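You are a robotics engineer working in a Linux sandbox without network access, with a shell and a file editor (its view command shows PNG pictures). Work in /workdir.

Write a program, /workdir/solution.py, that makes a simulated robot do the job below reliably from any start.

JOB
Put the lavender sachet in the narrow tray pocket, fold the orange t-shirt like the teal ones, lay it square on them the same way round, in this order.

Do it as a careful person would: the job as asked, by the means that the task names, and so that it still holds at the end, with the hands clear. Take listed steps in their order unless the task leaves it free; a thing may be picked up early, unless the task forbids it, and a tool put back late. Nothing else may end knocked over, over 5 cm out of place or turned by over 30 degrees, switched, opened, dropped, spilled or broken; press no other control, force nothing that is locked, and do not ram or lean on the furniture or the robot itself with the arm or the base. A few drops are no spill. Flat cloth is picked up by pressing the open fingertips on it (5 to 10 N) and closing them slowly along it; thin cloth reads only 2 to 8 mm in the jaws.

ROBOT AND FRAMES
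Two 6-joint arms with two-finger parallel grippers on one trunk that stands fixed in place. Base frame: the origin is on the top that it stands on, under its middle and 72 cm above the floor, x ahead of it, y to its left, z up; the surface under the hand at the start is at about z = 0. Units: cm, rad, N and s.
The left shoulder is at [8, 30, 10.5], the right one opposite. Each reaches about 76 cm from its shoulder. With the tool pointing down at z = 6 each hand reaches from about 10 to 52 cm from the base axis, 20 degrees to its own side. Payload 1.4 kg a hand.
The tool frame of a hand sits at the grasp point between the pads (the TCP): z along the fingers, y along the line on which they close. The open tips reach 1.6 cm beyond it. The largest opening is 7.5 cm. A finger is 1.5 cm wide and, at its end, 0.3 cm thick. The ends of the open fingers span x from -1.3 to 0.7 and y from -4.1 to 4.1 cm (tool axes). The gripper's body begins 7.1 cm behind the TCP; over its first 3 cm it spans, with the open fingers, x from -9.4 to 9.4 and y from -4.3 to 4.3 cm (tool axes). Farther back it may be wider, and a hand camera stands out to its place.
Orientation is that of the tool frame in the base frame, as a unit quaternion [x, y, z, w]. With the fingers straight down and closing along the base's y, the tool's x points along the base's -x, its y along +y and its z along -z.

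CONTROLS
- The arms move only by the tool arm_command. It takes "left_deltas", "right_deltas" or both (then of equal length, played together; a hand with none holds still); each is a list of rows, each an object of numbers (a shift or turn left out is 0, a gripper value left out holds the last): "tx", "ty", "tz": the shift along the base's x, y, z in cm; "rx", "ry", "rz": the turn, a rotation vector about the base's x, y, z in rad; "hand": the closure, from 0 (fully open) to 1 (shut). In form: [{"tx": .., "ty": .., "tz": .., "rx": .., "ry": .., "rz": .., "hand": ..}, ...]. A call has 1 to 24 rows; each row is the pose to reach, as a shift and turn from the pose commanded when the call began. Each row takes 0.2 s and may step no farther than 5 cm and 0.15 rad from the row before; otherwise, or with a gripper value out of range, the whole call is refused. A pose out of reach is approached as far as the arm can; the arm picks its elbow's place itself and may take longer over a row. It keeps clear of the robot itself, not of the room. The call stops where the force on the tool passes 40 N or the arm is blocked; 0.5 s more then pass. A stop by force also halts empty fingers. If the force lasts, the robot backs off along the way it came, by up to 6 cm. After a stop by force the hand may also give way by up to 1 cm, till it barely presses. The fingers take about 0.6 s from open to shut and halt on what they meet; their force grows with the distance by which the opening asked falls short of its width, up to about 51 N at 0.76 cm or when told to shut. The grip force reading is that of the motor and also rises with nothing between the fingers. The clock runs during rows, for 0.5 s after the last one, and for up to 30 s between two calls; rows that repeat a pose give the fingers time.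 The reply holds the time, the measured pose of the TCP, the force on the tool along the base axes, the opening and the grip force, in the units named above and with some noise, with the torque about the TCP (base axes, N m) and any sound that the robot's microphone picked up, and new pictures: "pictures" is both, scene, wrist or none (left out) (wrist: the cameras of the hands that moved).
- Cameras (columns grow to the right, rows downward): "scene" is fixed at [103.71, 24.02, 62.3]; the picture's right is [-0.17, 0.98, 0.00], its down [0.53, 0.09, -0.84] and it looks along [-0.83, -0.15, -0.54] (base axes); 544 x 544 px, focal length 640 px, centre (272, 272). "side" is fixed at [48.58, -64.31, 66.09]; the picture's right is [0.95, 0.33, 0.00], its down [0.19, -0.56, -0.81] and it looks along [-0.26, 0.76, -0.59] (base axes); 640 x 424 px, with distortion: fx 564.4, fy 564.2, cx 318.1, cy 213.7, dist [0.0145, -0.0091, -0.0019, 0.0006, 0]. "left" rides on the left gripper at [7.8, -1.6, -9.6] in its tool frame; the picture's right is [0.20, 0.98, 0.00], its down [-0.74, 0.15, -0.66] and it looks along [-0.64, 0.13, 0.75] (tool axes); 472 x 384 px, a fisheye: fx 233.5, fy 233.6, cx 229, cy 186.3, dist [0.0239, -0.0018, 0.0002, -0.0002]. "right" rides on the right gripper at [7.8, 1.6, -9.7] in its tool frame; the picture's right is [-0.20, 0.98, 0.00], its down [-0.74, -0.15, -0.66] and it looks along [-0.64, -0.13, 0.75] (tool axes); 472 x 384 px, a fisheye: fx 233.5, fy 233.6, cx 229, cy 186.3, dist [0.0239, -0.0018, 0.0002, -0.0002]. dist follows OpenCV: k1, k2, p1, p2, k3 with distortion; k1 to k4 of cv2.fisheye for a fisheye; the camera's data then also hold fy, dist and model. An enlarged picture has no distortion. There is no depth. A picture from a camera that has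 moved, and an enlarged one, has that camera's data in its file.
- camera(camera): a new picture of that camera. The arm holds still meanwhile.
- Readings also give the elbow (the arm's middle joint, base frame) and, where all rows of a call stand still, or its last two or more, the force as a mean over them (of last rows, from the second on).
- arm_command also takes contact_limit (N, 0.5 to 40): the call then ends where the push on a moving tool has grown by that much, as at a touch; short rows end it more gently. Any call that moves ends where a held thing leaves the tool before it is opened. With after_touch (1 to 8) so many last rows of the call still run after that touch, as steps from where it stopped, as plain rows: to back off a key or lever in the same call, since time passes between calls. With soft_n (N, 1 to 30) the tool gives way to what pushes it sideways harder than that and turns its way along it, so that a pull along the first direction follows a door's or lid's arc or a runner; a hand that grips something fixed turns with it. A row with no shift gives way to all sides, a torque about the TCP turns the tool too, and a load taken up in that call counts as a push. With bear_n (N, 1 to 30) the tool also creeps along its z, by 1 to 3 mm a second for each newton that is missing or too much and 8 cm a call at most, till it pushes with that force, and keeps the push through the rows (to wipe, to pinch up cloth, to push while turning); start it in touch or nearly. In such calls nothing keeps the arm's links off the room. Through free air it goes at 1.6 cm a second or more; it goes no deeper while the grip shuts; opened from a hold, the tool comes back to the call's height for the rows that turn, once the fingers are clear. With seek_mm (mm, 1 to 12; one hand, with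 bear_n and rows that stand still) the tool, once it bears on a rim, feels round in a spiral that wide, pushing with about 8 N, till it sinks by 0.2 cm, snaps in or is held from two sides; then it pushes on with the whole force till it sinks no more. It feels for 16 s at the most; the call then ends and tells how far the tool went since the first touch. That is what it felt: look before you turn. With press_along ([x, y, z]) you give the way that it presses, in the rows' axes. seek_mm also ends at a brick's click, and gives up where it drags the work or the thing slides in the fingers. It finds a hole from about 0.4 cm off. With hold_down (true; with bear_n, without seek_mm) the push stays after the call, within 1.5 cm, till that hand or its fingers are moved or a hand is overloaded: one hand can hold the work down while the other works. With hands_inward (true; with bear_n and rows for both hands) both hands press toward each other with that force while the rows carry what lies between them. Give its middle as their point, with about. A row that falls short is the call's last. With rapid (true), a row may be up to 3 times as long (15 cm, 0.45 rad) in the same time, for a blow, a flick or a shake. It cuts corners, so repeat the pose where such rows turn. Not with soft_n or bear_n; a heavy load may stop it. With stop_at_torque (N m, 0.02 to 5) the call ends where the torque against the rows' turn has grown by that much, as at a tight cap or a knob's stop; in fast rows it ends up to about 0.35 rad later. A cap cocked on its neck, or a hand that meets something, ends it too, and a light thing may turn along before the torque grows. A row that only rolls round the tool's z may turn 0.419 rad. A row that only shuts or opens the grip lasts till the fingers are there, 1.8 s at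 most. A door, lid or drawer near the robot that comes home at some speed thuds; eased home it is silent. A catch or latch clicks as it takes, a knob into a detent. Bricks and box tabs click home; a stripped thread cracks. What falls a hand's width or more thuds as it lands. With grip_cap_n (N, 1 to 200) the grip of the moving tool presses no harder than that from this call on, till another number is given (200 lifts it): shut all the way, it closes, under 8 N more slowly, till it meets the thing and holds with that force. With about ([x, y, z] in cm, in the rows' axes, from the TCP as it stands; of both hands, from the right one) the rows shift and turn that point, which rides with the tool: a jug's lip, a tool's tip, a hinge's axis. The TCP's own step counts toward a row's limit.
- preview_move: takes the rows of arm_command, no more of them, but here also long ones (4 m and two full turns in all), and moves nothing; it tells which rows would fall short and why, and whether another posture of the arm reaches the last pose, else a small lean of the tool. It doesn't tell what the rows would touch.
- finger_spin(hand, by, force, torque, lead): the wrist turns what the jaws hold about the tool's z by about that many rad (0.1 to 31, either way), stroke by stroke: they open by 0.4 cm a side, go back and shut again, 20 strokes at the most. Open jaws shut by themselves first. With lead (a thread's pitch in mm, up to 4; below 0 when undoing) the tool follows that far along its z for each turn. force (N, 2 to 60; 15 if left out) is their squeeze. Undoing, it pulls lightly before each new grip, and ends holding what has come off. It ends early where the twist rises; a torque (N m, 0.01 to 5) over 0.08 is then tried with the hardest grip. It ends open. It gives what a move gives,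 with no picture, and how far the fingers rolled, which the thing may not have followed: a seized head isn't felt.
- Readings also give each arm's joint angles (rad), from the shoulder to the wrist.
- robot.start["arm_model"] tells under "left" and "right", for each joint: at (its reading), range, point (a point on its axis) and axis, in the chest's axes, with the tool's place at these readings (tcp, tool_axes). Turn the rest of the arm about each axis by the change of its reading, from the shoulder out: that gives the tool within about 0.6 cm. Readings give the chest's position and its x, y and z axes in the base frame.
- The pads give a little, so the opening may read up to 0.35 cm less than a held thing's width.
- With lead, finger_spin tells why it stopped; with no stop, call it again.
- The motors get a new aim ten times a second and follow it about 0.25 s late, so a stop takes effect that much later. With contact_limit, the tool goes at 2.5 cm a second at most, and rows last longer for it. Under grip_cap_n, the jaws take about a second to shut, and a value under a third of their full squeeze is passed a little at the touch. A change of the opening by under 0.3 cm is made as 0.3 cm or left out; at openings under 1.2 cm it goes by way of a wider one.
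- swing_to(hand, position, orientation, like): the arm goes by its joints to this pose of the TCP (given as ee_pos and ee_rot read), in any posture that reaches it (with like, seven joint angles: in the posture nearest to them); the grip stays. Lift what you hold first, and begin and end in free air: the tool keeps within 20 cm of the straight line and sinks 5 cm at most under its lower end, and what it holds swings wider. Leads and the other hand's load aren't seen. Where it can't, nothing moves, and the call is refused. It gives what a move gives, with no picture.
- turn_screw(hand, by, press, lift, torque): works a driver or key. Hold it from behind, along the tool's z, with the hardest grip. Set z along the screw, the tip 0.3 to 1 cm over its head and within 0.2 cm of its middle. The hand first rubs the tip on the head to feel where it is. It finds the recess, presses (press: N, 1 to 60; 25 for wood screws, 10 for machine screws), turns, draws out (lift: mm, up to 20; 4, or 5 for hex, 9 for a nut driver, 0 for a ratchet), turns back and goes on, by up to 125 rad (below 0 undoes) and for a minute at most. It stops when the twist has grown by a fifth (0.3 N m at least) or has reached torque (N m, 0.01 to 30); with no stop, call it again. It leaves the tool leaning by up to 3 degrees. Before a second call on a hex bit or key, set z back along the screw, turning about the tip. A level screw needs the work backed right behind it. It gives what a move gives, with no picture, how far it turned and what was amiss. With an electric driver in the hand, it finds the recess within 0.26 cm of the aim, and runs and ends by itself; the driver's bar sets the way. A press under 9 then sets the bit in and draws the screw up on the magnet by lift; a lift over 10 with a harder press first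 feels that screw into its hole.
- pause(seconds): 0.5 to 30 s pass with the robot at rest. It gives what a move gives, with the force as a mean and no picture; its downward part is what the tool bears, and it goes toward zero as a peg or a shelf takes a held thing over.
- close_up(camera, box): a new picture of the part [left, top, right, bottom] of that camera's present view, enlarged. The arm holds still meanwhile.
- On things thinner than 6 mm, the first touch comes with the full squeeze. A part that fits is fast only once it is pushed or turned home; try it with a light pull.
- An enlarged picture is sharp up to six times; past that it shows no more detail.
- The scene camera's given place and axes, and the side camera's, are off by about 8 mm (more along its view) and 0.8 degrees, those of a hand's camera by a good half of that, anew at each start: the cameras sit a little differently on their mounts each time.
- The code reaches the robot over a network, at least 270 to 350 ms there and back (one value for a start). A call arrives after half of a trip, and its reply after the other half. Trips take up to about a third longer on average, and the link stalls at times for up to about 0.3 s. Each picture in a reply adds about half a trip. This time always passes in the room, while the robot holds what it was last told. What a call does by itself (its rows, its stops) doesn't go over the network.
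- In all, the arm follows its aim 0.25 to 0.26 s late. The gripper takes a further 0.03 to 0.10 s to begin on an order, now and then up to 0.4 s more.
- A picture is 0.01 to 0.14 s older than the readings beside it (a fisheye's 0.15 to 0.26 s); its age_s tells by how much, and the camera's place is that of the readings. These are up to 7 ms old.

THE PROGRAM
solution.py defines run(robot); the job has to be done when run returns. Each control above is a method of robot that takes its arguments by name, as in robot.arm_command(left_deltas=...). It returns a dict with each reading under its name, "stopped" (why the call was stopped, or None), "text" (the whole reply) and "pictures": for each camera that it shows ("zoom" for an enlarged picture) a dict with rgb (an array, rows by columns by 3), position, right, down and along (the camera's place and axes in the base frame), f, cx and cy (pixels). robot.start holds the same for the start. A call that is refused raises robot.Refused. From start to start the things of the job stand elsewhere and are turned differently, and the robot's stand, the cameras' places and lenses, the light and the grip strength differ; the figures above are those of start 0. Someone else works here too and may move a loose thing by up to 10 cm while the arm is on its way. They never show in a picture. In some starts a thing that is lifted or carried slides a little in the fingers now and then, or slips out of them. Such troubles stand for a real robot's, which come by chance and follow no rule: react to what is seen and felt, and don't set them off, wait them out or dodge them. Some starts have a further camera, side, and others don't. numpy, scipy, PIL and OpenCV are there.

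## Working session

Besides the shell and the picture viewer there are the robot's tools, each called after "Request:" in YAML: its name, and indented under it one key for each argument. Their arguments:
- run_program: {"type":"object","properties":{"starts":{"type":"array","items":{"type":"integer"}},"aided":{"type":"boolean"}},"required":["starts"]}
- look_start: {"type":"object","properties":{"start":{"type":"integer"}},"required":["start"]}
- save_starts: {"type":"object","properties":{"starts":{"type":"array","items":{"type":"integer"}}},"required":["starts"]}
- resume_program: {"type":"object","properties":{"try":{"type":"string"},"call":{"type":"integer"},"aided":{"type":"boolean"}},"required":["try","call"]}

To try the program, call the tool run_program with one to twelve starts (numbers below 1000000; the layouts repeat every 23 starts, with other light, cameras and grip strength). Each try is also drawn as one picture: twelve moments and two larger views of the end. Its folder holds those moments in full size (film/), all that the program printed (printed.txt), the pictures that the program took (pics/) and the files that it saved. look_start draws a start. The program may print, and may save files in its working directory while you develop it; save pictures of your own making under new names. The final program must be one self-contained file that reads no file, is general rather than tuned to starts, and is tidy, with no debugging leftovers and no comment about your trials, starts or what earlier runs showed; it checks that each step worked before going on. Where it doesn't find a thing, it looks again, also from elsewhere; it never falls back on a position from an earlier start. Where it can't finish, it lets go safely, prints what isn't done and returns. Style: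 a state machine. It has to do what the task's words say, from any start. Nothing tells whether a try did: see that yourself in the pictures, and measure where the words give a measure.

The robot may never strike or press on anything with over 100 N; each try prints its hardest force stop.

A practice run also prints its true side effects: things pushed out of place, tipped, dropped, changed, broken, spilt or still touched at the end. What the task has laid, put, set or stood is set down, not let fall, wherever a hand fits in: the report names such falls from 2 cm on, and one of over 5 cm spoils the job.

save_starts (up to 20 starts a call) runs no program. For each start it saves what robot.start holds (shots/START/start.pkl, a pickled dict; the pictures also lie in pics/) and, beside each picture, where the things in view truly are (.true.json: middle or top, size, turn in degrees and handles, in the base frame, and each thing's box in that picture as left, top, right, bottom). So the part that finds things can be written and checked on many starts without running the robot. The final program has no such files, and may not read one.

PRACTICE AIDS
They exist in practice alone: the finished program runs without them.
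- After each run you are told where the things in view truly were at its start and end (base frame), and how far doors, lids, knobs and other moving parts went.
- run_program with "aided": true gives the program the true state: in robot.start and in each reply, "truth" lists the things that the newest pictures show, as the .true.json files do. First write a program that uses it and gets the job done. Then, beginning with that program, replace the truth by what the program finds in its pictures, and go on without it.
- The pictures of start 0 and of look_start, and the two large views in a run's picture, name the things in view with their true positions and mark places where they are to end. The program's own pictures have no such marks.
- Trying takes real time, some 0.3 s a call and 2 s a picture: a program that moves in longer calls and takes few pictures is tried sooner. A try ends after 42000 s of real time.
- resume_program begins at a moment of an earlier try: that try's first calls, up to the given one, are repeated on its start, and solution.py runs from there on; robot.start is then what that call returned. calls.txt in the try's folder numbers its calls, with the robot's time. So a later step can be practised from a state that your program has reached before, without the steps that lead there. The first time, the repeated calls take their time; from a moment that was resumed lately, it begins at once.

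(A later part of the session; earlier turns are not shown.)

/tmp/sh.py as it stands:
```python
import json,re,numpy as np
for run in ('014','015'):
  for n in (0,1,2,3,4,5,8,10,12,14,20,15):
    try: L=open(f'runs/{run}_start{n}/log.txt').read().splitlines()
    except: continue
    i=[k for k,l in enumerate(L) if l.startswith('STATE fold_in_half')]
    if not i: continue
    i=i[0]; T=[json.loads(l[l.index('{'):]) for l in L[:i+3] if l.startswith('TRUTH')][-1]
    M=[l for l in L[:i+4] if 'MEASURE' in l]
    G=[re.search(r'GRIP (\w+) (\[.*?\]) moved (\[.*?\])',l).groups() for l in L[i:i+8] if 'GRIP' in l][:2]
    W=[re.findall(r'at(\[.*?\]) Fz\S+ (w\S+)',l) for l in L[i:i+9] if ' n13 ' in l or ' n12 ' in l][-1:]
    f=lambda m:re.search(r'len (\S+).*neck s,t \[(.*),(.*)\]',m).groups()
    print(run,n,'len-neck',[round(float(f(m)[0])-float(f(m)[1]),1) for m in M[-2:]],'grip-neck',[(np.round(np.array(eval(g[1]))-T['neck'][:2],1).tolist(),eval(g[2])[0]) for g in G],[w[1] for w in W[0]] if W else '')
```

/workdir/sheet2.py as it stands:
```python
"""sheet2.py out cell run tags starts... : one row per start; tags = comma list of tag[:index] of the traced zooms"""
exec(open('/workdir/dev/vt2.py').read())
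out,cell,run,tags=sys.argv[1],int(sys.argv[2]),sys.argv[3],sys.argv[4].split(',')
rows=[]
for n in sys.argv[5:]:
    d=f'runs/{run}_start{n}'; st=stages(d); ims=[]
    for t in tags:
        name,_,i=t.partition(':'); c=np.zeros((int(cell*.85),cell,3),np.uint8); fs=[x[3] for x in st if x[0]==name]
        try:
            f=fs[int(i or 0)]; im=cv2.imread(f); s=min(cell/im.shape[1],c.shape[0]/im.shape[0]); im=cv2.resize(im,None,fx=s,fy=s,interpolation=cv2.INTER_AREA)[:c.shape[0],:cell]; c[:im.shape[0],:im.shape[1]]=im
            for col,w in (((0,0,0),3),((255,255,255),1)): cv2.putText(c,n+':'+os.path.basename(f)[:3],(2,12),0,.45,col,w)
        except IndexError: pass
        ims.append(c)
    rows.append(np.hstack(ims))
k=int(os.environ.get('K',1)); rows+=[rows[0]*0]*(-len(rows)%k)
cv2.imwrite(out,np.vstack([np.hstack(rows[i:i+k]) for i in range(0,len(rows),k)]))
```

View /tmp/a.png

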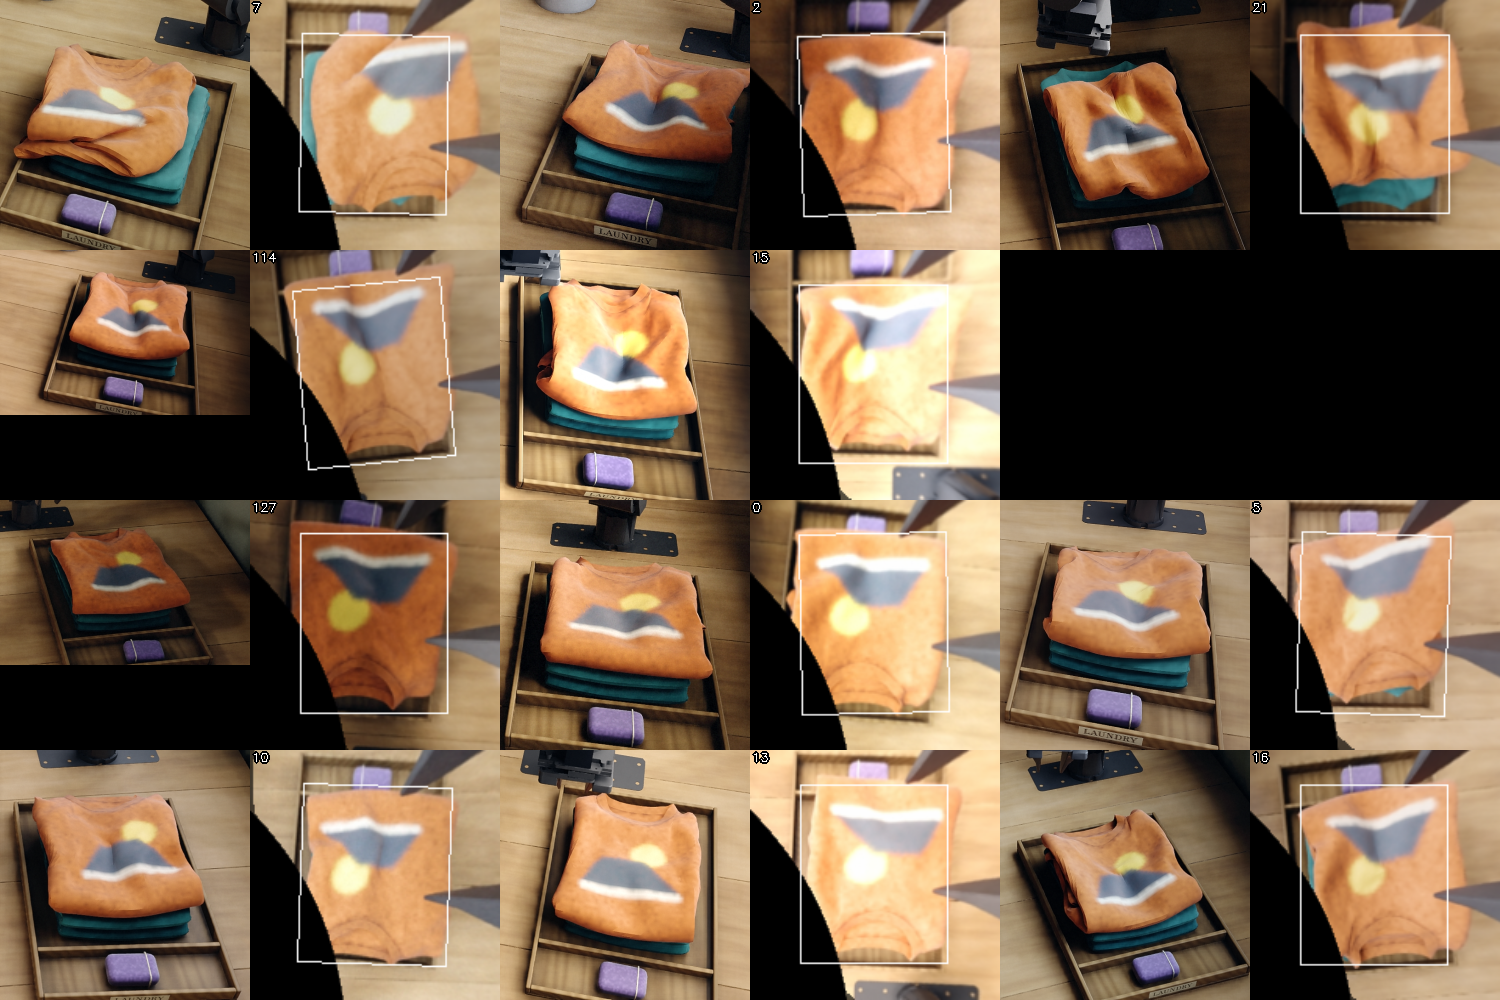

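```bash
cd /workdir && K=2 python sheet2.py /tmp/a.png 250 027 check_flat:-1,fold_sides:-1,swing:-1,check_fold:0,check_fold:-1,end 7 21 19 5 16; for n in 7 21 19; do echo == $n; awk '/STATE fold_in_half/{f=1} f' runs/027_start$n/log.txt | grep -v "^TRUTH\|^END\|PIC" | cut -c1-210 | head -48; done
```

```text
== 7
STATE fold_in_half frame [14.8, -12.7, 1.7]
  HEM [-0.5, -0.4]
  collar [[43.6, 5.3], [43.7, -4.9]]
  SHOULDERS [[42.0, 7.9], [42.4, -7.0]]
[181.6 real 10] n13 gap9.3 l cmd[55.2, -4.1, 4.8] at[55.4, -4.4, 6.2] Fz2.1 w4.67 r cmd[56.2, -17.8, 4.8] at[56.5, -18.3, 5.5] Fz1.8 w4.62 right/left
  GRIP left [55.1, -3.5] moved [-0.9, -0.0]  yaw -49 z [0.36, -0.53, -0.76]
  GRIP right [57.6, -18.3] moved [0.5, 0.0]  yaw 60 z [0.28, 0.66, -0.7]
[185.8 real 77] n13 gap8.9 l cmd[54.3, -4.1, -0.9] at[54.7, -4.8, 0.4] Fz0.9 w0.33 r cmd[56.7, -17.8, -0.9] at[57.9, -17.5, 1.5] Fz5.9 w0.2 
  BLIND l st[41.1, 7.9] off0.0 rock0.24 yaw-38 z[0.22, -0.65, -0.73] y[0.75, 0.59, -0.3] r st[43.0, -7.0] off0.0 rock0.24 yaw47 z[0.13, 0.73, -0.67] y[-0.86, 0.42, 0.3]
[191.0 real 139] n21 gap3.6 l cmd[12.9, -5.7, 3.0] at[13.2, -6.3, 3.7] Fz2.3 w0.31 r cmd[13.3, -20.0, 3.0] at[13.6, -19.4, 3.3] Fz1.7 w0.16 
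  LAND l [12.9, -5.7, 3.0] yaw-121 z[-0.01, -0.43, -0.9] y[0.88, -0.43, 0.2] r [13.3, -20.0, 3.0] yaw105 z[-0.49, 0.21, -0.85] y[-0.84, -0.38, 0.39]
[194.2 real 62] n9 gap3.8 l cmd[10.2, -4.3, 10.5] at[10.4, -4.2, 9.9] Fz-3.1 w3.43 r cmd[12.9, -17.8, 10.5] at[12.8, -18.0, 10.0] Fz-3.1 w3.35 
STATE check_fold frame [14.4, -13.1, 2.5]
[200.0 real 13] n24 gap6.2 l cmd[21.1, 7.6, 16.3] at[20.9, 7.6, 15.8] Fz-1.9 w3.43 r cmd[21.9, -32.4, 16.3] at[21.9, -32.2, 16.2] Fz-4.0 w3.35 
[202.0 real 5] n5 gap29.9 l cmd[26.0, 13.0, 19.0] at[26.0, 13.0, 19.0] Fz-4.6 w3.43 r cmd[26.0, -39.0, 19.0] at[25.8, -38.7, 18.8] Fz-2.6 w3.35 
  extents [-3.5, 19.2, -7.7, 11.3]
STATE stack frame [14.4, -13.1, 9.0]
  PILE err s 0.6 t 1.4 yaw 0.4 pocket 0.7
[205.4 real 6] n6 gap42.6 l cmd[38.3, 22.1, 9.0] at[37.8, 22.0, 9.0] Fz-0.9 w7.47 left
  PILE err s -0.5 t 0.4 yaw 0.4 pocket -0.4
  extents [-2.6, 19.2, -8.8, 10.7]
  extents [3.0, 6.0, -8.3, 11.0]
[209.2 real 10] n11 gap6.7 l cmd[17.5, -4.0, 5.5] at[17.3, -4.0, 6.2] Fz2.1 w7.47 r cmd[19.7, -18.3, 5.5] at[19.7, -18.5, 5.8] Fz2.1 w7.45 right/left
  GRIP left [17.2, -2.2] moved [0.1, -0.6]  yaw 9 z [0.03, -0.2, -0.98]
  GRIP right [20.0, -19.8] moved [-0.1, 0.9]  yaw 9 z [-0.03, 0.2, -0.98]
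[213.8 real 112] n16 gap2.5 l cmd[18.0, -7.4, -0.2] at[18.1, -7.8, 0.2] Fz3.1 w0.72 r cmd[19.2, -14.6, -0.2] at[19.1, -14.4, 1.0] Fz11.4 w0.88 
[215.9 real 94] n6 gap2.8 l cmd[22.3, -6.4, 10.1] at[22.2, -6.2, 9.2] Fz-2.8 w0.7 r cmd[23.6, -14.2, 9.8] at[23.4, -14.5, 9.4] Fz-3.3 w0.88 
[221.8 real 256] n24 gap3.6 l cmd[33.2, 25.0, 13.2] at[33.4, 24.7, 13.1] Fz0.8 w0.7 r cmd[32.6, 17.0, 13.9] at[32.9, 17.1, 14.3] Fz-4.1 w0.87 
[224.4 real 136] n8 gap3.6 l cmd[27.8, 25.4, 7.0] at[28.0, 25.4, 7.3] Fz0.8 w0.7 r cmd[27.2, 17.5, 7.7] at[27.6, 17.5, 7.5] Fz1.1 w0.87 
[227.6 real 106] n11 gap4.4 l cmd[28.4, 32.9, 15.0] at[28.2, 32.8, 14.4] Fz-2.3 w3.02 r cmd[26.6, 9.9, 15.7] at[26.6, 10.1, 14.6] Fz-3.6 w3.04 
STATE check_stack frame [14.4, -13.1, 9.0]
[230.7 real 9] n11 gap20.9 l cmd[26.0, 13.0, 19.0] at[26.0, 13.1, 18.9] Fz-1.2 w3.02 r cmd[26.0, -39.0, 19.0] at[25.8, -38.7, 18.9] Fz0.0 w3.04 
  FOLD [1.0, 0.4] expected -0.5
[234.7 real 7] n10 gap40.0 l cmd[32.2, 21.2, 15.0] at[32.0, 20.9, 15.4] Fz2.4 w7.5 left
RESULT end s [-8.4, 11.7, 11.0, -7.8, -9.4] t [-11.6, -11.8, 4.2, 6.6, -5.2] top 9.6 teal [0.0, 0.0] 0
[237.4 real 6] n8 gap39.1 l cmd[26.0, 13.0, 19.0] at[26.2, 13.1, 18.8] Fz-0.5 w7.5 r cmd[26.0, -39.0, 19.0] at[25.8, -38.8, 19.0] Fz-1.1 w3.04 
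TEAL moved [0.0, 0.0, 0.0] 0.0
VERDICT s [-8.4, 11.7, 11.0, -7.8] t [-11.6, -11.8, 4.2, 6.6] top 9.6 neck [-9.4, -5.2, 4.9] own [[-4.6, -3.8, 5.2], [10.0, -12.0, 2.6], [2.6, 3.1, 5.6], [4.9, -6.0, 7.9]]
== 21
STATE fold_in_half frame [15.3, -16.9, -1.2]
  HEM [-0.1, -0.0]
[183.8 real 10] n11 gap23.9 r cmd[57.9, -17.8, 7.0] at[58.2, -18.2, 7.9] Fz-0.6 w7.47 right
  collar [[42.3, 3.8], [41.1, -5.2]]
  SHOULDERS [[40.1, 7.5], [39.4, -7.0]]
[187.2 real 11] n11 gap7.2 l cmd[54.7, -11.6, 4.8] at[54.7, -11.6, 5.9] Fz2.7 w4.67 r cmd[53.4, -24.8, 4.8] at[53.5, -24.8, 4.8] Fz1.7 w4.58 right/left
  GRIP left [57.6, -11.0] moved [2.1, -0.1]  yaw -45 z [0.44, -0.57, -0.7]
  GRIP right [56.0, -25.4] moved [1.7, -0.1]  yaw 57 z [0.25, 0.51, -0.82]
[191.3 real 94] n13 gap6.8 l cmd[56.8, -11.7, -0.9] at[57.5, -12.6, 1.5] Fz2.4 w0.2 r cmd[55.1, -24.9, -0.9] at[55.4, -24.2, 0.5] Fz1.7 w0.27 
  BLIND l st[42.2, 7.5] off0.0 rock0.24 yaw-32 z[0.32, -0.68, -0.67] y[0.72, 0.63, -0.3] r st[41.1, -7.0] off0.0 rock0.24 yaw48 z[0.08, 0.61, -0.79] y[-0.82, 0.49, 0.3]
[196.4 real 129] n20 gap1.3 l cmd[13.7, -9.8, 3.0] at[13.8, -10.5, 3.8] Fz2.3 w0.2 r cmd[14.4, -23.6, 3.0] at[14.6, -23.0, 3.0] Fz2.6 w0.26 
  LAND l [13.7, -9.8, 3.0] yaw-86 z[0.24, -0.36, -0.9] y[0.97, 0.16, 0.2] r [14.4, -23.6, 3.0] yaw30 z[-0.28, -0.42, -0.86] y[-0.58, 0.79, -0.2]
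[199.7 real 88] n9 gap1.2 l cmd[10.7, -10.3, 10.5] at[10.9, -10.2, 9.9] Fz-1.5 w3.4 r cmd[14.5, -18.9, 10.5] at[14.6, -19.3, 10.0] Fz-3.9 w3.39 
STATE check_fold frame [15.2, -16.9, -2.2]
[202.4 real 63] n9 gap3.2 l cmd[26.0, 9.7, 19.0] at[26.0, 9.8, 18.5] Fz-5.2 w3.4 r cmd[26.0, -42.3, 19.0] at[25.7, -42.1, 18.9] Fz-4.3 w3.4 
  extents [-6.9, 16.6, -11.3, 9.3]
STATE stack frame [15.2, -16.9, -9.6]
  PILE err s -1.2 t -0.4 yaw 1.4 pocket -1.1
[205.8 real 59] n6 gap39.4 l cmd[36.1, 18.6, 9.0] at[35.7, 18.6, 9.3] Fz-1.7 w7.5 left
  PILE err s 0.3 t -0.3 yaw 1.4 pocket 0.3
  extents [-6.8, 16.5, -9.7, 9.9]
  extents [2.0, 5.0, -9.3, 9.8]
[209.4 real 88] n11 gap5.9 l cmd[19.9, -10.1, 5.5] at[20.1, -10.1, 6.1] Fz0.6 w7.5 r cmd[17.4, -24.4, 5.5] at[17.7, -24.6, 5.8] Fz2.1 w7.4 right/left
  GRIP left [20.2, -8.2] moved [-0.1, -0.4]  yaw -10 z [-0.03, -0.2, -0.98]
  GRIP right [17.2, -25.9] moved [0.1, 0.8]  yaw -3 z [-0.44, 0.25, -0.86]
[214.0 real 158] n16 gap2.7 l cmd[19.3, -13.3, -0.2] at[19.4, -14.2, 1.7] Fz7.1 w0.82 r cmd[18.0, -20.8, -0.2] at[17.1, -20.8, 1.2] Fz6.3 w0.87 
[216.2 real 106] n5 gap3.1 l cmd[23.2, -13.7, 9.2] at[23.1, -13.4, 9.3] Fz0.6 w0.82 r cmd[21.8, -21.8, 8.6] at[21.6, -21.8, 8.3] Fz-0.7 w0.82 
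[221.9 real 270] n24 gap4.0 l cmd[38.9, 22.4, 17.9] at[39.0, 22.5, 18.2] Fz3.2 w0.81 r cmd[38.6, 14.2, 18.5] at[39.0, 13.9, 18.9] Fz2.9 w0.58 
[225.5 real 186] n12 gap4.6 l cmd[30.4, 22.7, 7.0] at[30.9, 22.9, 7.2] Fz1.1 w0.81 r cmd[30.1, 14.5, 7.6] at[30.5, 14.4, 8.2] Fz-0.3 w0.57 
[228.6 real 91] n11 gap5.3 l cmd[30.7, 30.2, 15.0] at[30.6, 30.3, 14.7] Fz1.1 w3.01 r cmd[29.9, 7.0, 15.6] at[29.9, 7.3, 14.9] Fz0.0 w3.01 
STATE check_stack frame [15.2, -16.9, -9.6]
[232.1 real 8] n13 gap22.0 l cmd[26.0, 9.7, 19.0] at[25.9, 9.9, 19.0] Fz-5.8 w3.01 r cmd[26.0, -42.3, 19.0] at[25.7, -41.7, 18.7] Fz-2.9 w3.01 
  FOLD [1.2, -5.1] expected -0.5
[236.0 real 8] n10 gap37.8 l cmd[32.6, 18.5, 15.0] at[32.5, 18.3, 15.4] Fz2.3 w7.5 left
RESULT end s [-7.4, -4.3, 11.6, 10.8, -2.8] t [7.9, -9.7, -7.0, 9.0, 0.1] top 9.8 teal [-0.1, -0.1] 0
[238.7 real 5] n8 gap36.6 l cmd[26.0, 9.7, 19.0] at[26.0, 9.9, 18.7] Fz0.8 w7.5 r cmd[26.0, -42.3, 19.0] at[25.8, -41.8, 18.8] Fz-2.3 w3.01 
TEAL moved [-0.1, -0.1, 0.0] 0.0
VERDICT s [-7.4, -4.3, 11.6, 10.8] t [7.9, -9.7, -7.0, 9.0] top 9.8 neck [-2.8, 0.1, 4.9] own [[-4.5, -3.8, 6.2], [-2.7, 3.3, 6.4], [2.3, 4.9, 5.8], [3.4, -0.9, 5.2]]
== 19
STATE fold_in_half frame [14.2, 2.2, 1.2]
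  HEM [-0.0, -2.4]
  collar [[44.4, 5.8], [44.5, -4.9]]
  SHOULDERS [[43.2, 7.2], [42.1, -8.3]]
[182.2 real 11] n12 gap10.3 l cmd[55.9, 10.0, 4.8] at[56.1, 10.2, 5.6] Fz2.7 w4.44 r cmd[55.9, -4.6, 4.8] at[55.9, -4.9, 5.7] Fz2.5 w4.6 right/left
  GRIP left [56.0, 10.5] moved [-0.7, -0.1]  yaw -53 z [0.32, -0.56, -0.76]
  GRIP right [56.2, -5.0] moved [-0.6, -0.1]  yaw 62 z [0.25, 0.67, -0.7]
[186.2 real 74] n13 gap9.9 l cmd[55.1, 10.0, -0.9] at[55.7, 9.4, 0.6] Fz1.2 w0.3 r cmd[55.3, -4.6, -0.9] at[56.2, -3.5, 1.8] Fz6.6 w0.21 
  BLIND l st[42.5, 7.2] off0.0 rock0.24 yaw-42 z[0.17, -0.66, -0.73] y[0.8, 0.53, -0.3] r st[41.4, -8.3] off0.0 rock0.24 yaw49 z[0.1, 0.74, -0.67] y[-0.87, 0.39, 0.3]
[191.8 real 193] n20 gap3.9 l cmd[12.0, 6.6, 3.0] at[12.1, 5.9, 3.6] Fz0.4 w0.25 r cmd[14.4, -8.3, 3.0] at[14.4, -7.8, 3.2] Fz1.2 w0.18 
  LAND l [12.0, 6.6, 3.0] yaw-119 z[0.01, -0.43, -0.9] y[0.9, -0.4, 0.2] r [14.4, -8.3, 3.0] yaw128 z[-0.06, 0.43, -0.9] y[-0.82, -0.54, -0.2]
[195.0 real 69] n9 gap4.1 l cmd[9.2, 7.8, 10.5] at[9.2, 7.8, 10.0] Fz-4.4 w3.38 r cmd[11.9, -10.0, 10.5] at[11.9, -10.0, 9.9] Fz-2.2 w3.45 
STATE check_fold frame [14.2, -0.2, 4.8]
[198.9 real 9] n15 gap8.1 l cmd[26.0, 29.0, 19.0] at[25.9, 28.8, 19.0] Fz-3.9 w3.38 r cmd[26.0, -23.0, 19.0] at[25.8, -22.8, 18.8] Fz-4.7 w3.45 
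  extents [-3.8, 19.7, -12.1, 10.4]
STATE stack frame [14.2, -0.2, 8.4]
  PILE err s -0.1 t 1.9 yaw 0.2 pocket -0.1
[202.4 real 7] n7 gap44.5 l cmd[37.0, 43.0, 9.0] at[36.6, 42.3, 9.3] Fz-1.8 w7.5 left
  PILE err s -0.7 t -0.4 yaw 0.2 pocket -0.7
  extents [-3.5, 19.8, -12.6, 9.6]
  extents [3.0, 5.9, -12.8, 9.5]
[206.4 real 12] n12 gap7.1 l cmd[17.6, 7.5, 5.5] at[17.8, 7.2, 5.8] Fz1.7 w7.5 r cmd[20.2, -9.8, 5.5] at[20.6, -9.7, 5.9] Fz1.8 w7.5 right/left
  GRIP left [17.2, 9.9] moved [-0.0, 0.1]  yaw 8 z [0.03, -0.2, -0.98]
  GRIP right [20.5, -12.2] moved [0.0, 0.0]  yaw 8 z [-0.03, 0.2, -0.98]
[211.6 real 129] n16 gap6.9 l cmd[18.0, 4.7, -0.2] at[18.4, 3.9, 0.7] Fz3.9 w0.64 r cmd[19.7, -7.0, -0.2] at[19.7, -6.6, 1.0] Fz9.0 w0.35 
TROUBLE stack the fingers missed some layers of the folded shirt
[212.7 real 40] n1 gap6.9 l cmd[18.0, 4.7, 2.0] at[17.7, 4.7, 1.6] Fz-4.3 w0.64 r cmd[19.7, -7.0, 2.0] at[19.4, -7.0, 1.5] Fz-3.3 w0.35 
[220.3 real 179] n7 gap6.9 l cmd[18.0, 4.7, 9.0] at[17.8, 4.8, 8.5] Fz-3.8 w2.83 r cmd[19.7, -7.0, 9.0] at[19.5, -7.2, 8.3] Fz-3.5 w2.81 
[222.4 real 14] n6 gap13.3 l cmd[26.0, 29.0, 19.0] at[26.1, 28.9, 18.6] Fz-4.6 w2.83 r cmd[26.0, -23.0, 19.0] at[26.1, -22.8, 18.6] Fz-0.9 w2.81 
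STATE check_fold frame [14.2, -0.2, 8.4]
  extents [-4.0, 19.2, -12.5, 9.0]
STATE stack frame [14.2, -0.2, 9.0]
  PILE err s -0.2 t 1.5 yaw 0.5 pocket -0.2
[226.1 real 7] n7 gap44.5 l cmd[36.9, 42.6, 9.0] at[36.4, 42.3, 9.2] Fz-2.9 w7.47 left
  PILE err s -0.1 t -0.4 yaw 0.5 pocket -0.1
  extents [-4.0, 19.2, -12.6, 8.9]
  extents [4.1, 7.0, -13.1, 8.3]
[230.2 real 11] n12 gap6.6 l cmd[18.8, 6.5, 5.5] at[18.7, 6.5, 5.8] Fz3.1 w7.47 r cmd[21.4, -9.8, 5.5] at[21.5, -10.1, 6.0] Fz2.7 w7.5 right/left
  GRIP left [18.3, 9.2] moved [-0.1, 0.3]  yaw 9 z [0.03, -0.2, -0.98]
  GRIP right [21.8, -12.2] moved [0.0, 0.0]  yaw 9 z [-0.03, 0.2, -0.98]
[234.9 real 111] n16 gap6.3 l cmd[19.2, 4.0, -0.2] at[19.5, 3.4, 0.6] Fz4.8 w0.62 r cmd[20.9, -7.0, -0.2] at[21.0, -6.6, 1.0] Fz8.0 w0.35 
TROUBLE stack the fingers missed some layers of the folded shirt
[236.0 real 50] n1 gap6.3 l cmd[19.2, 4.0, 2.0] at[18.9, 4.2, 1.4] Fz-3.5 w0.62 r cmd[20.9, -7.0, 2.0] at[20.5, -7.2, 1.6] Fz-2.5 w0.35 
[238.3 real 71] n7 gap6.3 l cmd[19.2, 4.0, 9.0] at[19.1, 4.0, 8.6] Fz-3.7 w2.83 r cmd[20.9, -7.0, 9.0] at[20.8, -7.1, 8.4] Fz-2.9 w2.78 
[240.3 real 16] n6 gap12.7 l cmd[26.0, 29.0, 19.0] at[25.9, 28.8, 18.7] Fz-1.2 w2.83 r cmd[26.0, -23.0, 19.0] at[25.9, -22.4, 18.3] Fz-3.2 w2.78 
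STATE check_fold frame [14.2, -0.2, 9.0]
  extents [-4.1, 18.9, -12.9, 8.2]
STATE stack frame [14.2, -0.2, 11.7]
```

View /tmp/a.png

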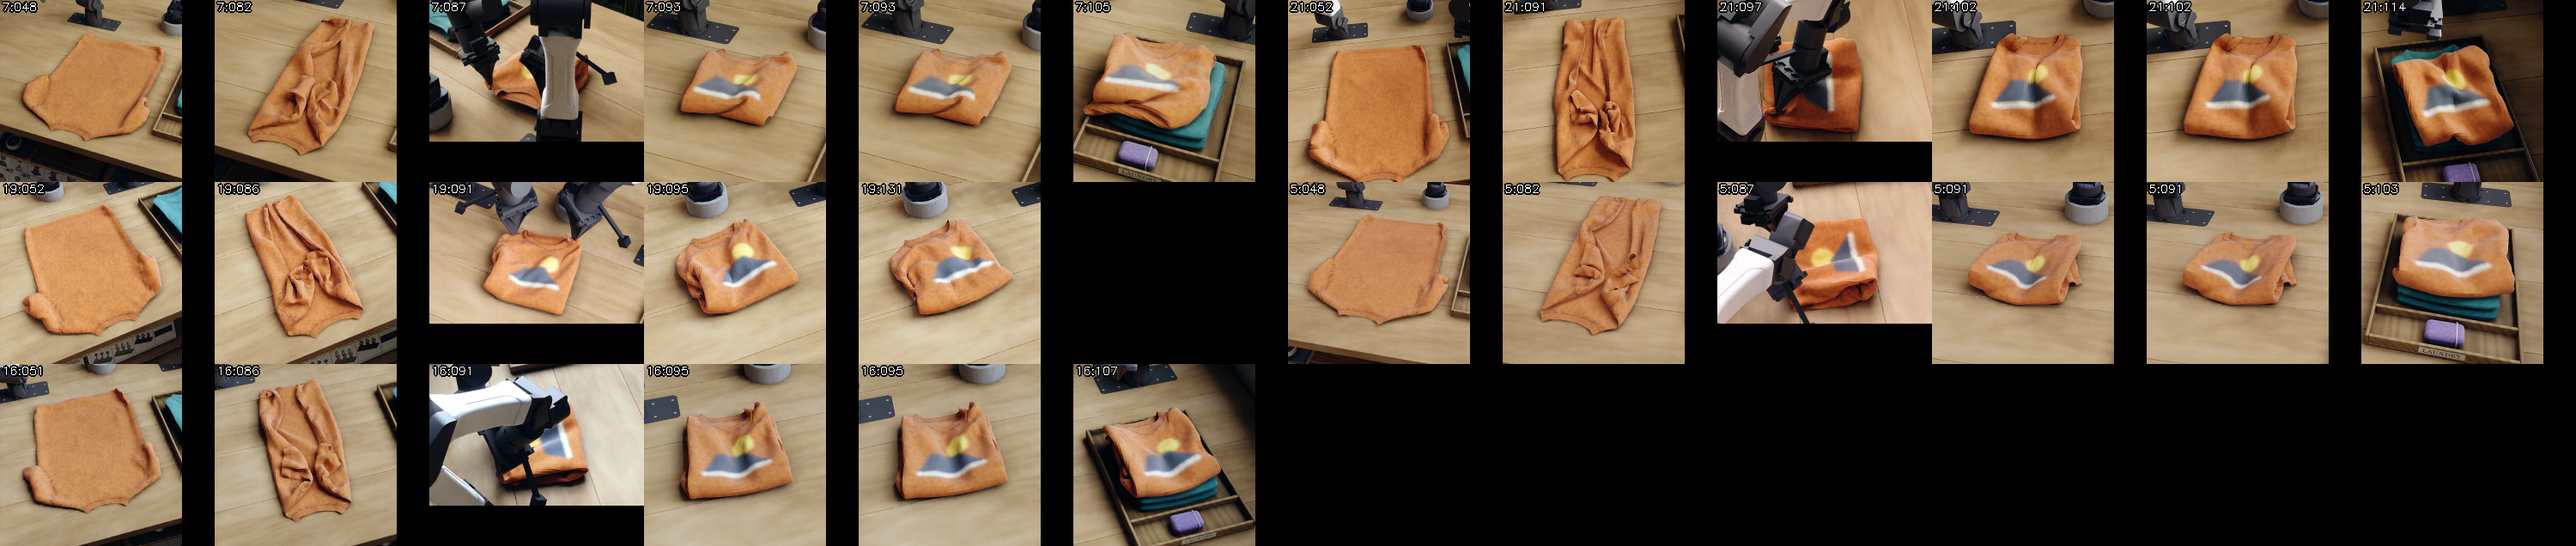

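```bash
cd /workdir && K=1 python sheet2.py /tmp/a.png 420 027 fold_sides:-1,fold_in_half:-1,swing:-1,check_fold:0 7 19 5 21; cat sheet2.py; cat hf.py | head -30
```

```text
"""sheet2.py out cell run tags starts... : one row per start; tags = comma list of tag[:index] of the traced zooms"""
exec(open('/workdir/dev/vt2.py').read())
out,cell,run,tags=sys.argv[1],int(sys.argv[2]),sys.argv[3],sys.argv[4].split(',')
rows=[]
for n in sys.argv[5:]:
    d=f'runs/{run}_start{n}'; st=stages(d); ims=[]
    for t in tags:
        name,_,i=t.partition(':'); c=np.zeros((int(cell*.85),cell,3),np.uint8); fs=[x[3] for x in st if x[0]==name]
        try:
            f=fs[int(i or 0)]; im=cv2.imread(f); s=min(cell/im.shape[1],c.shape[0]/im.shape[0]); im=cv2.resize(im,None,fx=s,fy=s,interpolation=cv2.INTER_AREA)[:c.shape[0],:cell]; c[:im.shape[0],:im.shape[1]]=im
            for col,w in (((0,0,0),3),((255,255,255),1)): cv2.putText(c,n+':'+os.path.basename(f)[:3],(2,12),0,.45,col,w)
        except IndexError: pass
        ims.append(c)
    rows.append(np.hstack(ims))
k=int(os.environ.get('K',1)); rows+=[rows[0]*0]*(-len(rows)%k)
cv2.imwrite(out,np.vstack([np.hstack(rows[i:i+k]) for i in range(0,len(rows),k)]))
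"""hf.py run starts: half fold analysis"""
exec(open('/workdir/pk2.py').read().split("if __name__")[0])
run=sys.argv[1]
for n in map(int,sys.argv[2:]):
    d=f'runs/{run}_start{n}'; L=open(d+'/log.txt').read().splitlines()
    i=[k for k,l in enumerate(L) if l.startswith('STATE check_fold')]
    if not i: continue
    fr=eval(L[i[0]].split('frame')[1]); S=Frame(fr[:2],heading(math.radians(fr[2]))); st=stages(d)
    a=[x for x in st if x[0]=='fold_sides'][-1][1]; b=[x for x in st if x[0]=='check_fold'][0][1]; sw=[x for x in st if x[0]=='swing']
    P=lambda p:R([S.s(np.array(p[:2])),S.t(np.array(p[:2]))])
    j=max(k for k,l in enumerate(L[:i[0]]) if '-0.9]' in l); W=[l for l in L[j+1:i[0]] if l.startswith('[')]
    H=lambda l:[P(eval(p)) for p in re.findall(r'at(\[.*?\])',l)]
    g=geo(S,b); v=[l for l in L if l.startswith('VARIANT')][0][8:]
    print(f"{n:3d} {v} | pre hemedge {R(np.sort(S.s(np.array(a['corners'])[:,:2]))[:2])} hemc {[P(p)[0] for p in a['own_corners'][:2]]} neck {P(a['neck'])} | pinch {H(L[j])} land {H(W[0])} | post hemc {[P(p)[0] for p in b['own_corners'][:2]]} neck {P(b['neck'])} near {R(g['nr'][:,:2])} far {R(g['fr'][:,0])}")
```

View /tmp/a.png

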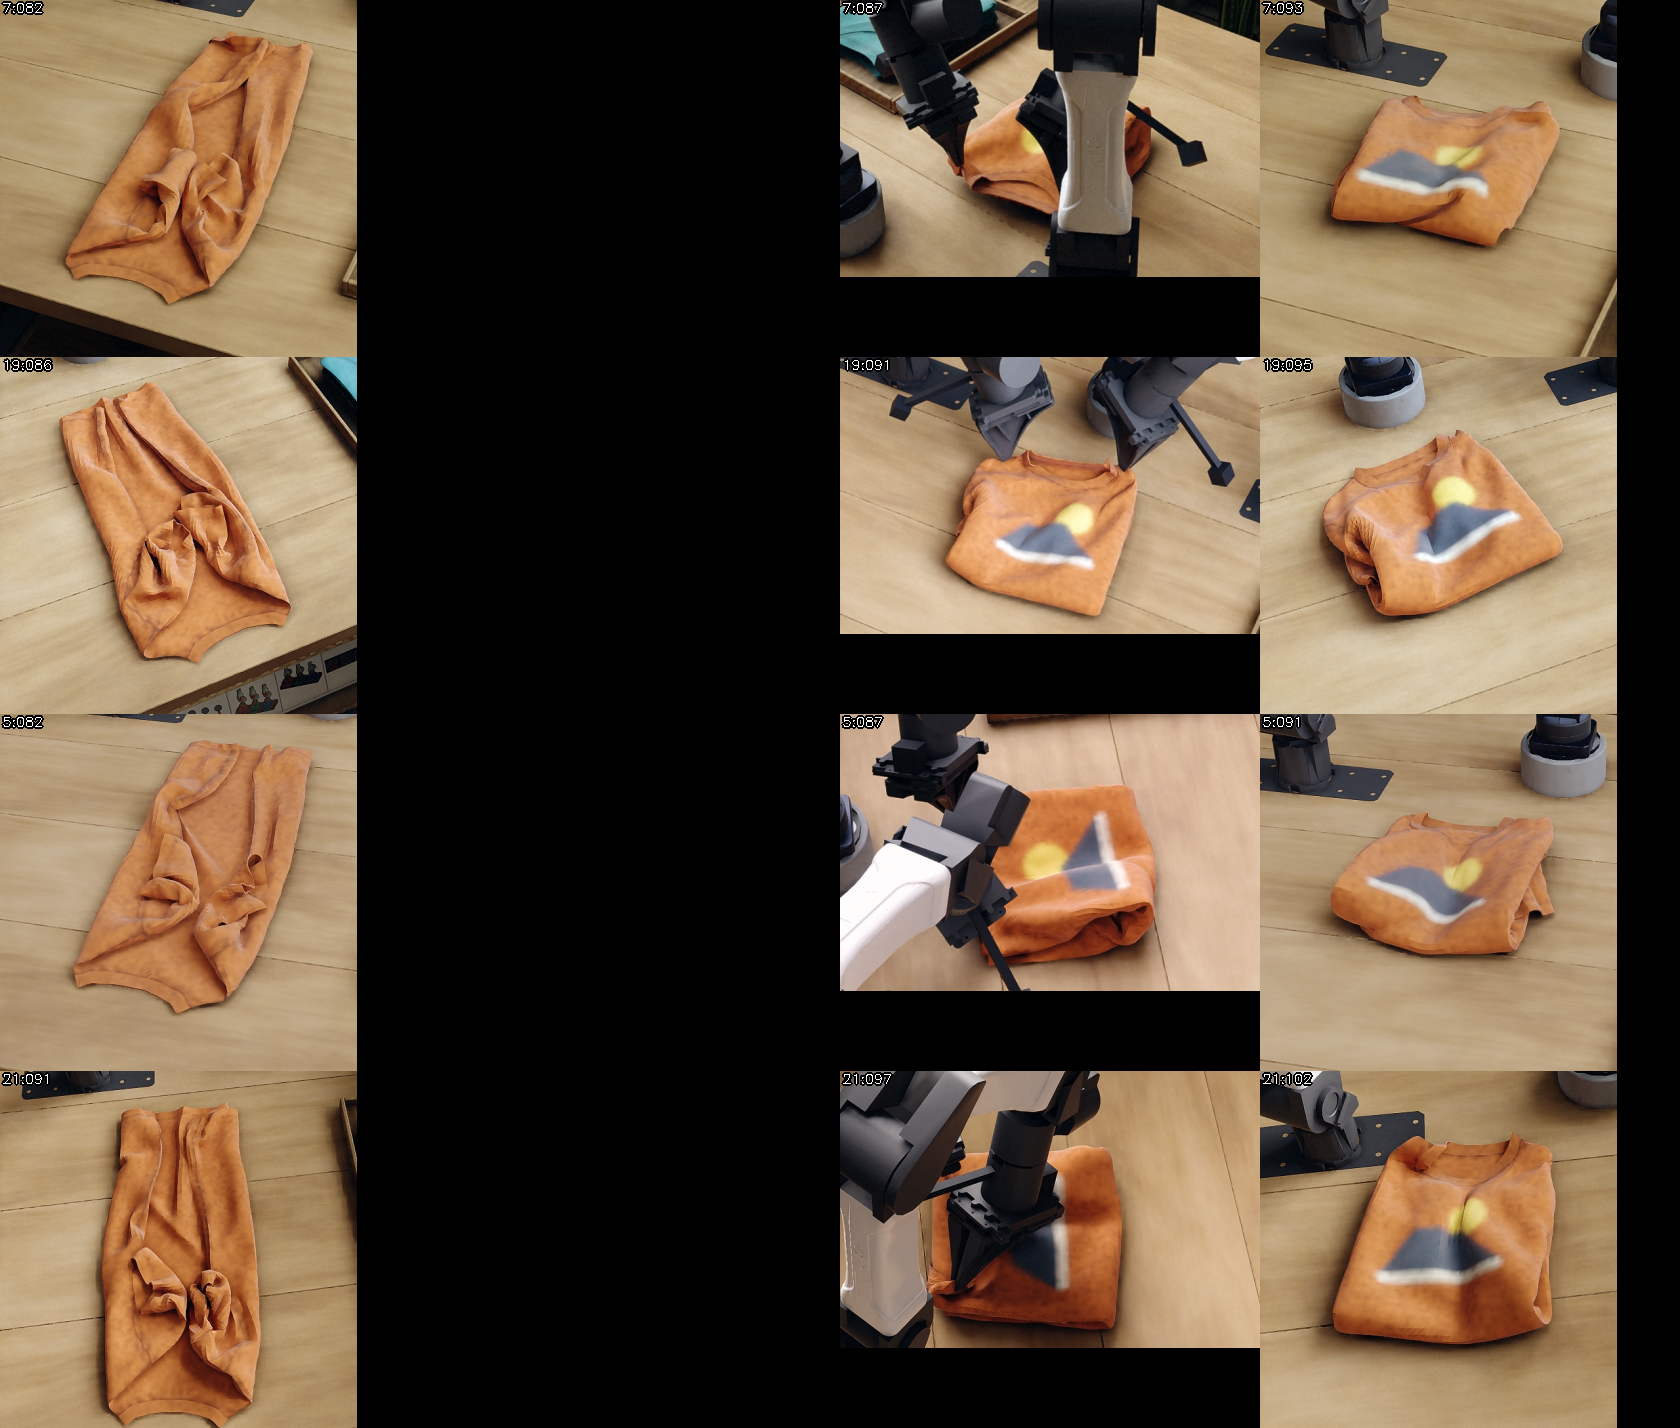

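```bash
cd /workdir && for n in 7 2 21 114 15 19 127 0 5 10 13 16; do echo "== $n $(grep -h 'SHOULDERS' runs/027_start$n/log.txt | head -1) $(grep -h '  HEM' runs/027_start$n/log.txt | head -1) $(grep -h '  collar' runs/027_start$n/log.txt | tail -1)"; grep -B1 BLIND runs/027_start$n/log.txt | grep -o "w0\.[0-9]*\|st\[[^]]*\]" | tr '\n' ' '; echo; done; cat sh.py; cat dev/vt2.py
```

```text
== 7   SHOULDERS [[42.0, 7.9], [42.4, -7.0]]   HEM [-0.5, -0.4]   collar [[43.6, 5.3], [43.7, -4.9]]
w0.33 w0.2 st[41.1, 7.9] st[43.0, -7.0] 
== 2   SHOULDERS [[41.4, 8.2], [40.7, -7.1]]   HEM [0.3, -0.2]   collar [[44.1, 4.1], [42.4, -6.3]]
w0.26 w0.18 st[41.6, 8.2] st[39.3, -7.1] 
== 21   SHOULDERS [[40.1, 7.5], [39.4, -7.0]]   HEM [-0.1, -0.0]   collar [[42.3, 3.8], [41.1, -5.2]]
w0.2 w0.27 st[42.2, 7.5] st[41.1, -7.0] 
== 114   SHOULDERS [[41.9, 8.1], [41.6, -7.0]]   HEM [0.2, 0.6]   collar [[44.5, 3.7], [43.1, -6.7]]
w0.31 w0.27 st[42.0, 8.1] st[41.8, -7.0] 
== 15   SHOULDERS [[39.5, 7.9], [40.1, -5.9]]   HEM [-0.0, 0.4]   collar [[41.8, 4.3], [41.0, -5.7]]
w0.28 w0.25 st[40.3, 7.9] st[40.7, -5.9] 
== 19   SHOULDERS [[43.2, 7.2], [42.1, -8.3]]   HEM [-0.0, -2.4]   collar [[44.4, 5.8], [44.5, -4.9]]
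w0.3 w0.21 st[42.5, 7.2] st[41.4, -8.3] 
== 127   SHOULDERS [[41.0, 7.1], [40.1, -8.2]]   HEM [0.3, -0.3]   collar [[42.9, 5.7], [42.8, -4.6]]
w0.3 w0.32 st[41.2, 7.1] st[40.2, -8.2] 
== 0   SHOULDERS [[40.9, 7.3], [41.0, -7.1]]   HEM [0.2, -0.9]   collar [[42.8, 5.2], [43.1, -4.9]]
w0.3 w0.32 st[40.5, 7.3] st[40.9, -7.1] 
== 5   SHOULDERS [[39.4, 7.9], [39.8, -5.8]]   HEM [0.3, 0.0]   collar [[42.1, 4.0], [41.2, -5.7]]
w0.35 w0.29 st[39.8, 7.9] st[40.2, -5.8] 
== 10   SHOULDERS [[42.3, 6.4], [40.7, -8.1]]   HEM [0.4, -0.9]   collar [[43.8, 5.0], [43.5, -5.3]]
w0.33 w0.2 st[42.2, 6.4] st[40.4, -8.1] 
== 13   SHOULDERS [[41.2, 6.8], [40.4, -8.1]]   HEM [0.1, -0.6]   collar [[42.7, 5.5], [42.8, -4.8]]
w0.28 w0.25 st[41.8, 6.8] st[41.3, -8.1] 
== 16   SHOULDERS [[40.8, 7.0], [40.4, -6.8]]   HEM [0.1, -0.7]   collar [[42.6, 4.3], [42.1, -5.7]]
w0.32 w0.32 st[40.6, 7.0] st[40.5, -6.8] 
"""sh.py run starts: wrist views at the shoulder hover"""
exec(open('/workdir/dev/vt2.py').read())
run=sys.argv[1]; ims=[]
for n in map(int,sys.argv[2:]):
    d=f'runs/{run}_start{n}'; L=open(d+'/log.txt').read().splitlines(); i=[k for k,l in enumerate(L) if l.startswith('STATE fold_in_half')][0]
    fr=eval([l for l in L if l.startswith('STATE check_fold')][0].split('frame')[1]); S=Frame(fr[:2],heading(math.radians(fr[2])))
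    tr=[x for x in stages(d) if x[0]=='fold_sides'][-1][1]
    sh=[x for x in shots(d) if x[1]=='fold_in_half' and x[2] in HANDS and not x[3]]
    call=[x[0] for x in sh if sum(y[0]==x[0] for y in sh)==2][0]
    for h in HANDS:
        f=[x[4] for x in sh if x[0]==call and x[2]==h][0]; g=[l for l in L[i:] if l.startswith('  GRIP '+h)][0]; p=np.array(eval(re.search(r'\[.*?\]',g)[0]))
        v=handview(n,f,0.2); c=pic(f); t,R=tip(c,h); c['position']=c['position']+R@_m[os.path.dirname(f),h]-droop(h,t)*UP; v=View(c,0.3,t)
        o=Outline(); o.add(v,tablemask(n)); e=o.edge(p,S.along,4); out=SIDE[h]*S.across
        sd=o.edge(p-2.2*S.along,out,4,1.0); cp=o.corner(S.along,p-2*out+1.8*S.along,4)
        y=R[:2,1]; print(n,h,'edge',None if e is None else round(S.s(e)-S.s(p),1),'side',None if sd is None else round((sd-p)@out,1),'collar',None if cp is None else np.round([S.s(cp)-S.s(np.array(tr['neck'][:2])),(cp-p)@out],1),'tip off',np.round(t[:2]-p,1))
        ims.append(draw(v,p-2*out,9,o.cloth,[(p,(0,0,255)),(e,(0,255,0)),(sd,(255,255,0)),(cp,(255,0,255)),(tr['neck'],(255,255,255)),(t[:2]+2.3*y,(0,0,0)),(t[:2]-2.3*y,(0,0,0))],f'{n} {h}',250))
grid(ims,6)
"""helpers for offline vision tests (src version)"""
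import sys,glob,json,re,time,pickle,os
for f in ('a_kin','b_arms','c_see'): exec(open(f'/workdir/src/{f}.py').read())
EDGE={0:62,1:62,2:62,3:62,4:62,5:67,6:62,7:62,8:62,9:60,10:67,11:62,12:62,13:59,14:62,15:54.5,16:67,17:62,18:59,19:62,20:62,21:62,22:62}
ORDER=[6,7,9,11,13,14,16,17,18,19,21,22]
def things(n): return json.load(open(f'/workdir/shots/{n%23}/pics/000_scene.true.json'))['things']
def thing(n,name): return max((t for t in things(n) if name in t['name']),key=lambda t:t.get('centre',[0,0,0])[2])
def tablemask(n):
    t=thing(n,'laundry tray'); f=Frame(t['centre'][:2],heading(math.radians(t['yaw']-90)))
    return (GRID[...,0]>9)&(GRID[...,0]<EDGE[n%23]-1.5)&(f.t(GRID)<-13)&(f.t(GRID)>-80)
def pic(f):
    c=json.load(open(f[:-4]+'.json')); c['rgb']=cv2.imread(f)[:,:,::-1].copy()
    for k in('position','right','down','along'): c[k]=np.array(c[k])
    return c
def tip(c,h):
    s=SIDE[h]; C=np.array([[.2*s,.98,0],[-.74,.15*s,-.66],[-.64,.13*s,.75]]); R=np.array([c['right'],c['down'],c['along']]).T@C
    U,_,V=np.linalg.svd(R); R=U@V
    return c['position']+R@[-7.8,1.6*s,11.25],R
_m={}
def handview(n,f,z):
    h='left' if 'left' in os.path.basename(f) else 'right'; c=pic(f); p,R=tip(c,h); d=os.path.dirname(f)
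    if (d,h) not in _m:
        c0=pic(f'{d}/000_{h}.png'); e=mount_error(c0,*tip(c0,h),7.5); _m[d,h]=np.zeros(3) if e is None else e
    c['position']=c['position']+R@_m[d,h]; return View(c,z,p)
def draw(v,centre,reach,mask=None,pts=(),text='',size=None,polys=()):
    im=(np.clip(v.rgb,0,1)*255).astype(np.uint8)[:,:,::-1].copy(); im[~v.seen]//=3
    px=lambda p:tuple(int(round(x)) for x in ((np.asarray(p)[:2]-CORNER)*SCALE)[::-1])
    if mask is not None: cv2.drawContours(im,cv2.findContours(mask.astype(np.uint8),cv2.RETR_LIST,cv2.CHAIN_APPROX_NONE)[0],-1,(255,0,0),1)
    for P,col in polys: cv2.polylines(im,[np.array([px(p) for p in P])],True,col,1)
    for p,col in pts:
        if p is not None: cv2.circle(im,px(p),2,col,-1)
    r=int(reach*SCALE); c=px(centre); im=cv2.copyMakeBorder(im,300,300,300,300,0)[c[1]+300-r:c[1]+300+r,c[0]+300-r:c[0]+300+r][::-1,::-1].copy()
    if size: im=cv2.resize(im,(size,size),interpolation=cv2.INTER_AREA if size<2*r else cv2.INTER_LINEAR)
    cv2.putText(im,text,(2,11),0,.4,(0,0,0),3); cv2.putText(im,text,(2,11),0,.4,(255,255,255),1); return im
def rect(f,size): return [f.point(a*size[0]/2,b*size[1]/2) for a,b in((1,1),(1,-1),(-1,-1),(-1,1))]
def grid(ims,cols,out='/tmp/a.png'):
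    ims=list(ims)+[ims[0]*0]*(-len(ims)%cols); cv2.imwrite(out,np.vstack([np.hstack(ims[i:i+cols]) for i in range(0,len(ims),cols)]))
def truths(d): return {l.split()[1]:json.loads(l[l.index('{'):]) for l in open(d+'/log.txt') if l.startswith('TRUTH')}
no=lambda f:int(os.path.basename(f)[:3])
def stages(d):
    """(state tag, truth, scene file, zoom file) for each zoom of a traced run"""
    T=[(l.split()[1],json.loads(l[l.index('{'):])) for l in open(d+'/log.txt') if l.startswith('TRUTH')]
    zs=sorted(glob.glob(d+'/pics/*_zoom.png'))
    return [(tag,t,f"{d}/pics/{no(z)-1:03d}_scene.png",z) for (tag,t),z in zip(T,zs)]
def pictures(d):
    """(state, camera, file) for each picture the program asked for, from the log"""
    L=open(d+'/log.txt').read().splitlines(); st=None; out=[]
    files={c:[f for f in sorted(glob.glob(d+f'/pics/*_{c}.png')) if no(f)>0] for c in('left','right','scene')}
    for l in L:
        if l.startswith('STATE'): st=l.split()[1]
        m=re.search(r' (scene|left|right|right/left|left/right)$',l) if l.startswith('[') else None
        if m:
            for c in m[1].split('/'):
                if files[c]: out.append((st,c,files[c].pop(0)))
    return out
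def shots(d):
    """(call, tag, camera, is_zoom, file, truth or None) for each picture of a run traced with PIC lines"""
    L=open(d+'/log.txt').read().splitlines(); files={}; out=[]
    for i,l in enumerate(L):
        if l.startswith('  PIC'):
            _,call,tag,cam,*names=l.split()
            for nm in names:
                fs=files.setdefault(nm,[f for f in sorted(glob.glob(d+f'/pics/*_{nm}.png')) if no(f)>0])
                t=json.loads(L[i+1][L[i+1].index('{'):]) if i+1<len(L) and L[i+1].startswith('TRUTH') else None
                if fs: out.append((int(call),tag,cam if nm=='zoom' else nm,nm=='zoom',fs.pop(0),t))
    return out
def stages(d): return [(tag,t,None,f) for _,tag,cam,z,f,t in shots(d) if t]
DROOP=3.3e-4
```

```bash
cd /workdir && K=2 python sheet2.py /tmp/a.png 300 027 check_flat:-1,fold_sides:-1,check_fold:0 2 114 15 127 0 10 13 16
```

```text
(no output)
```

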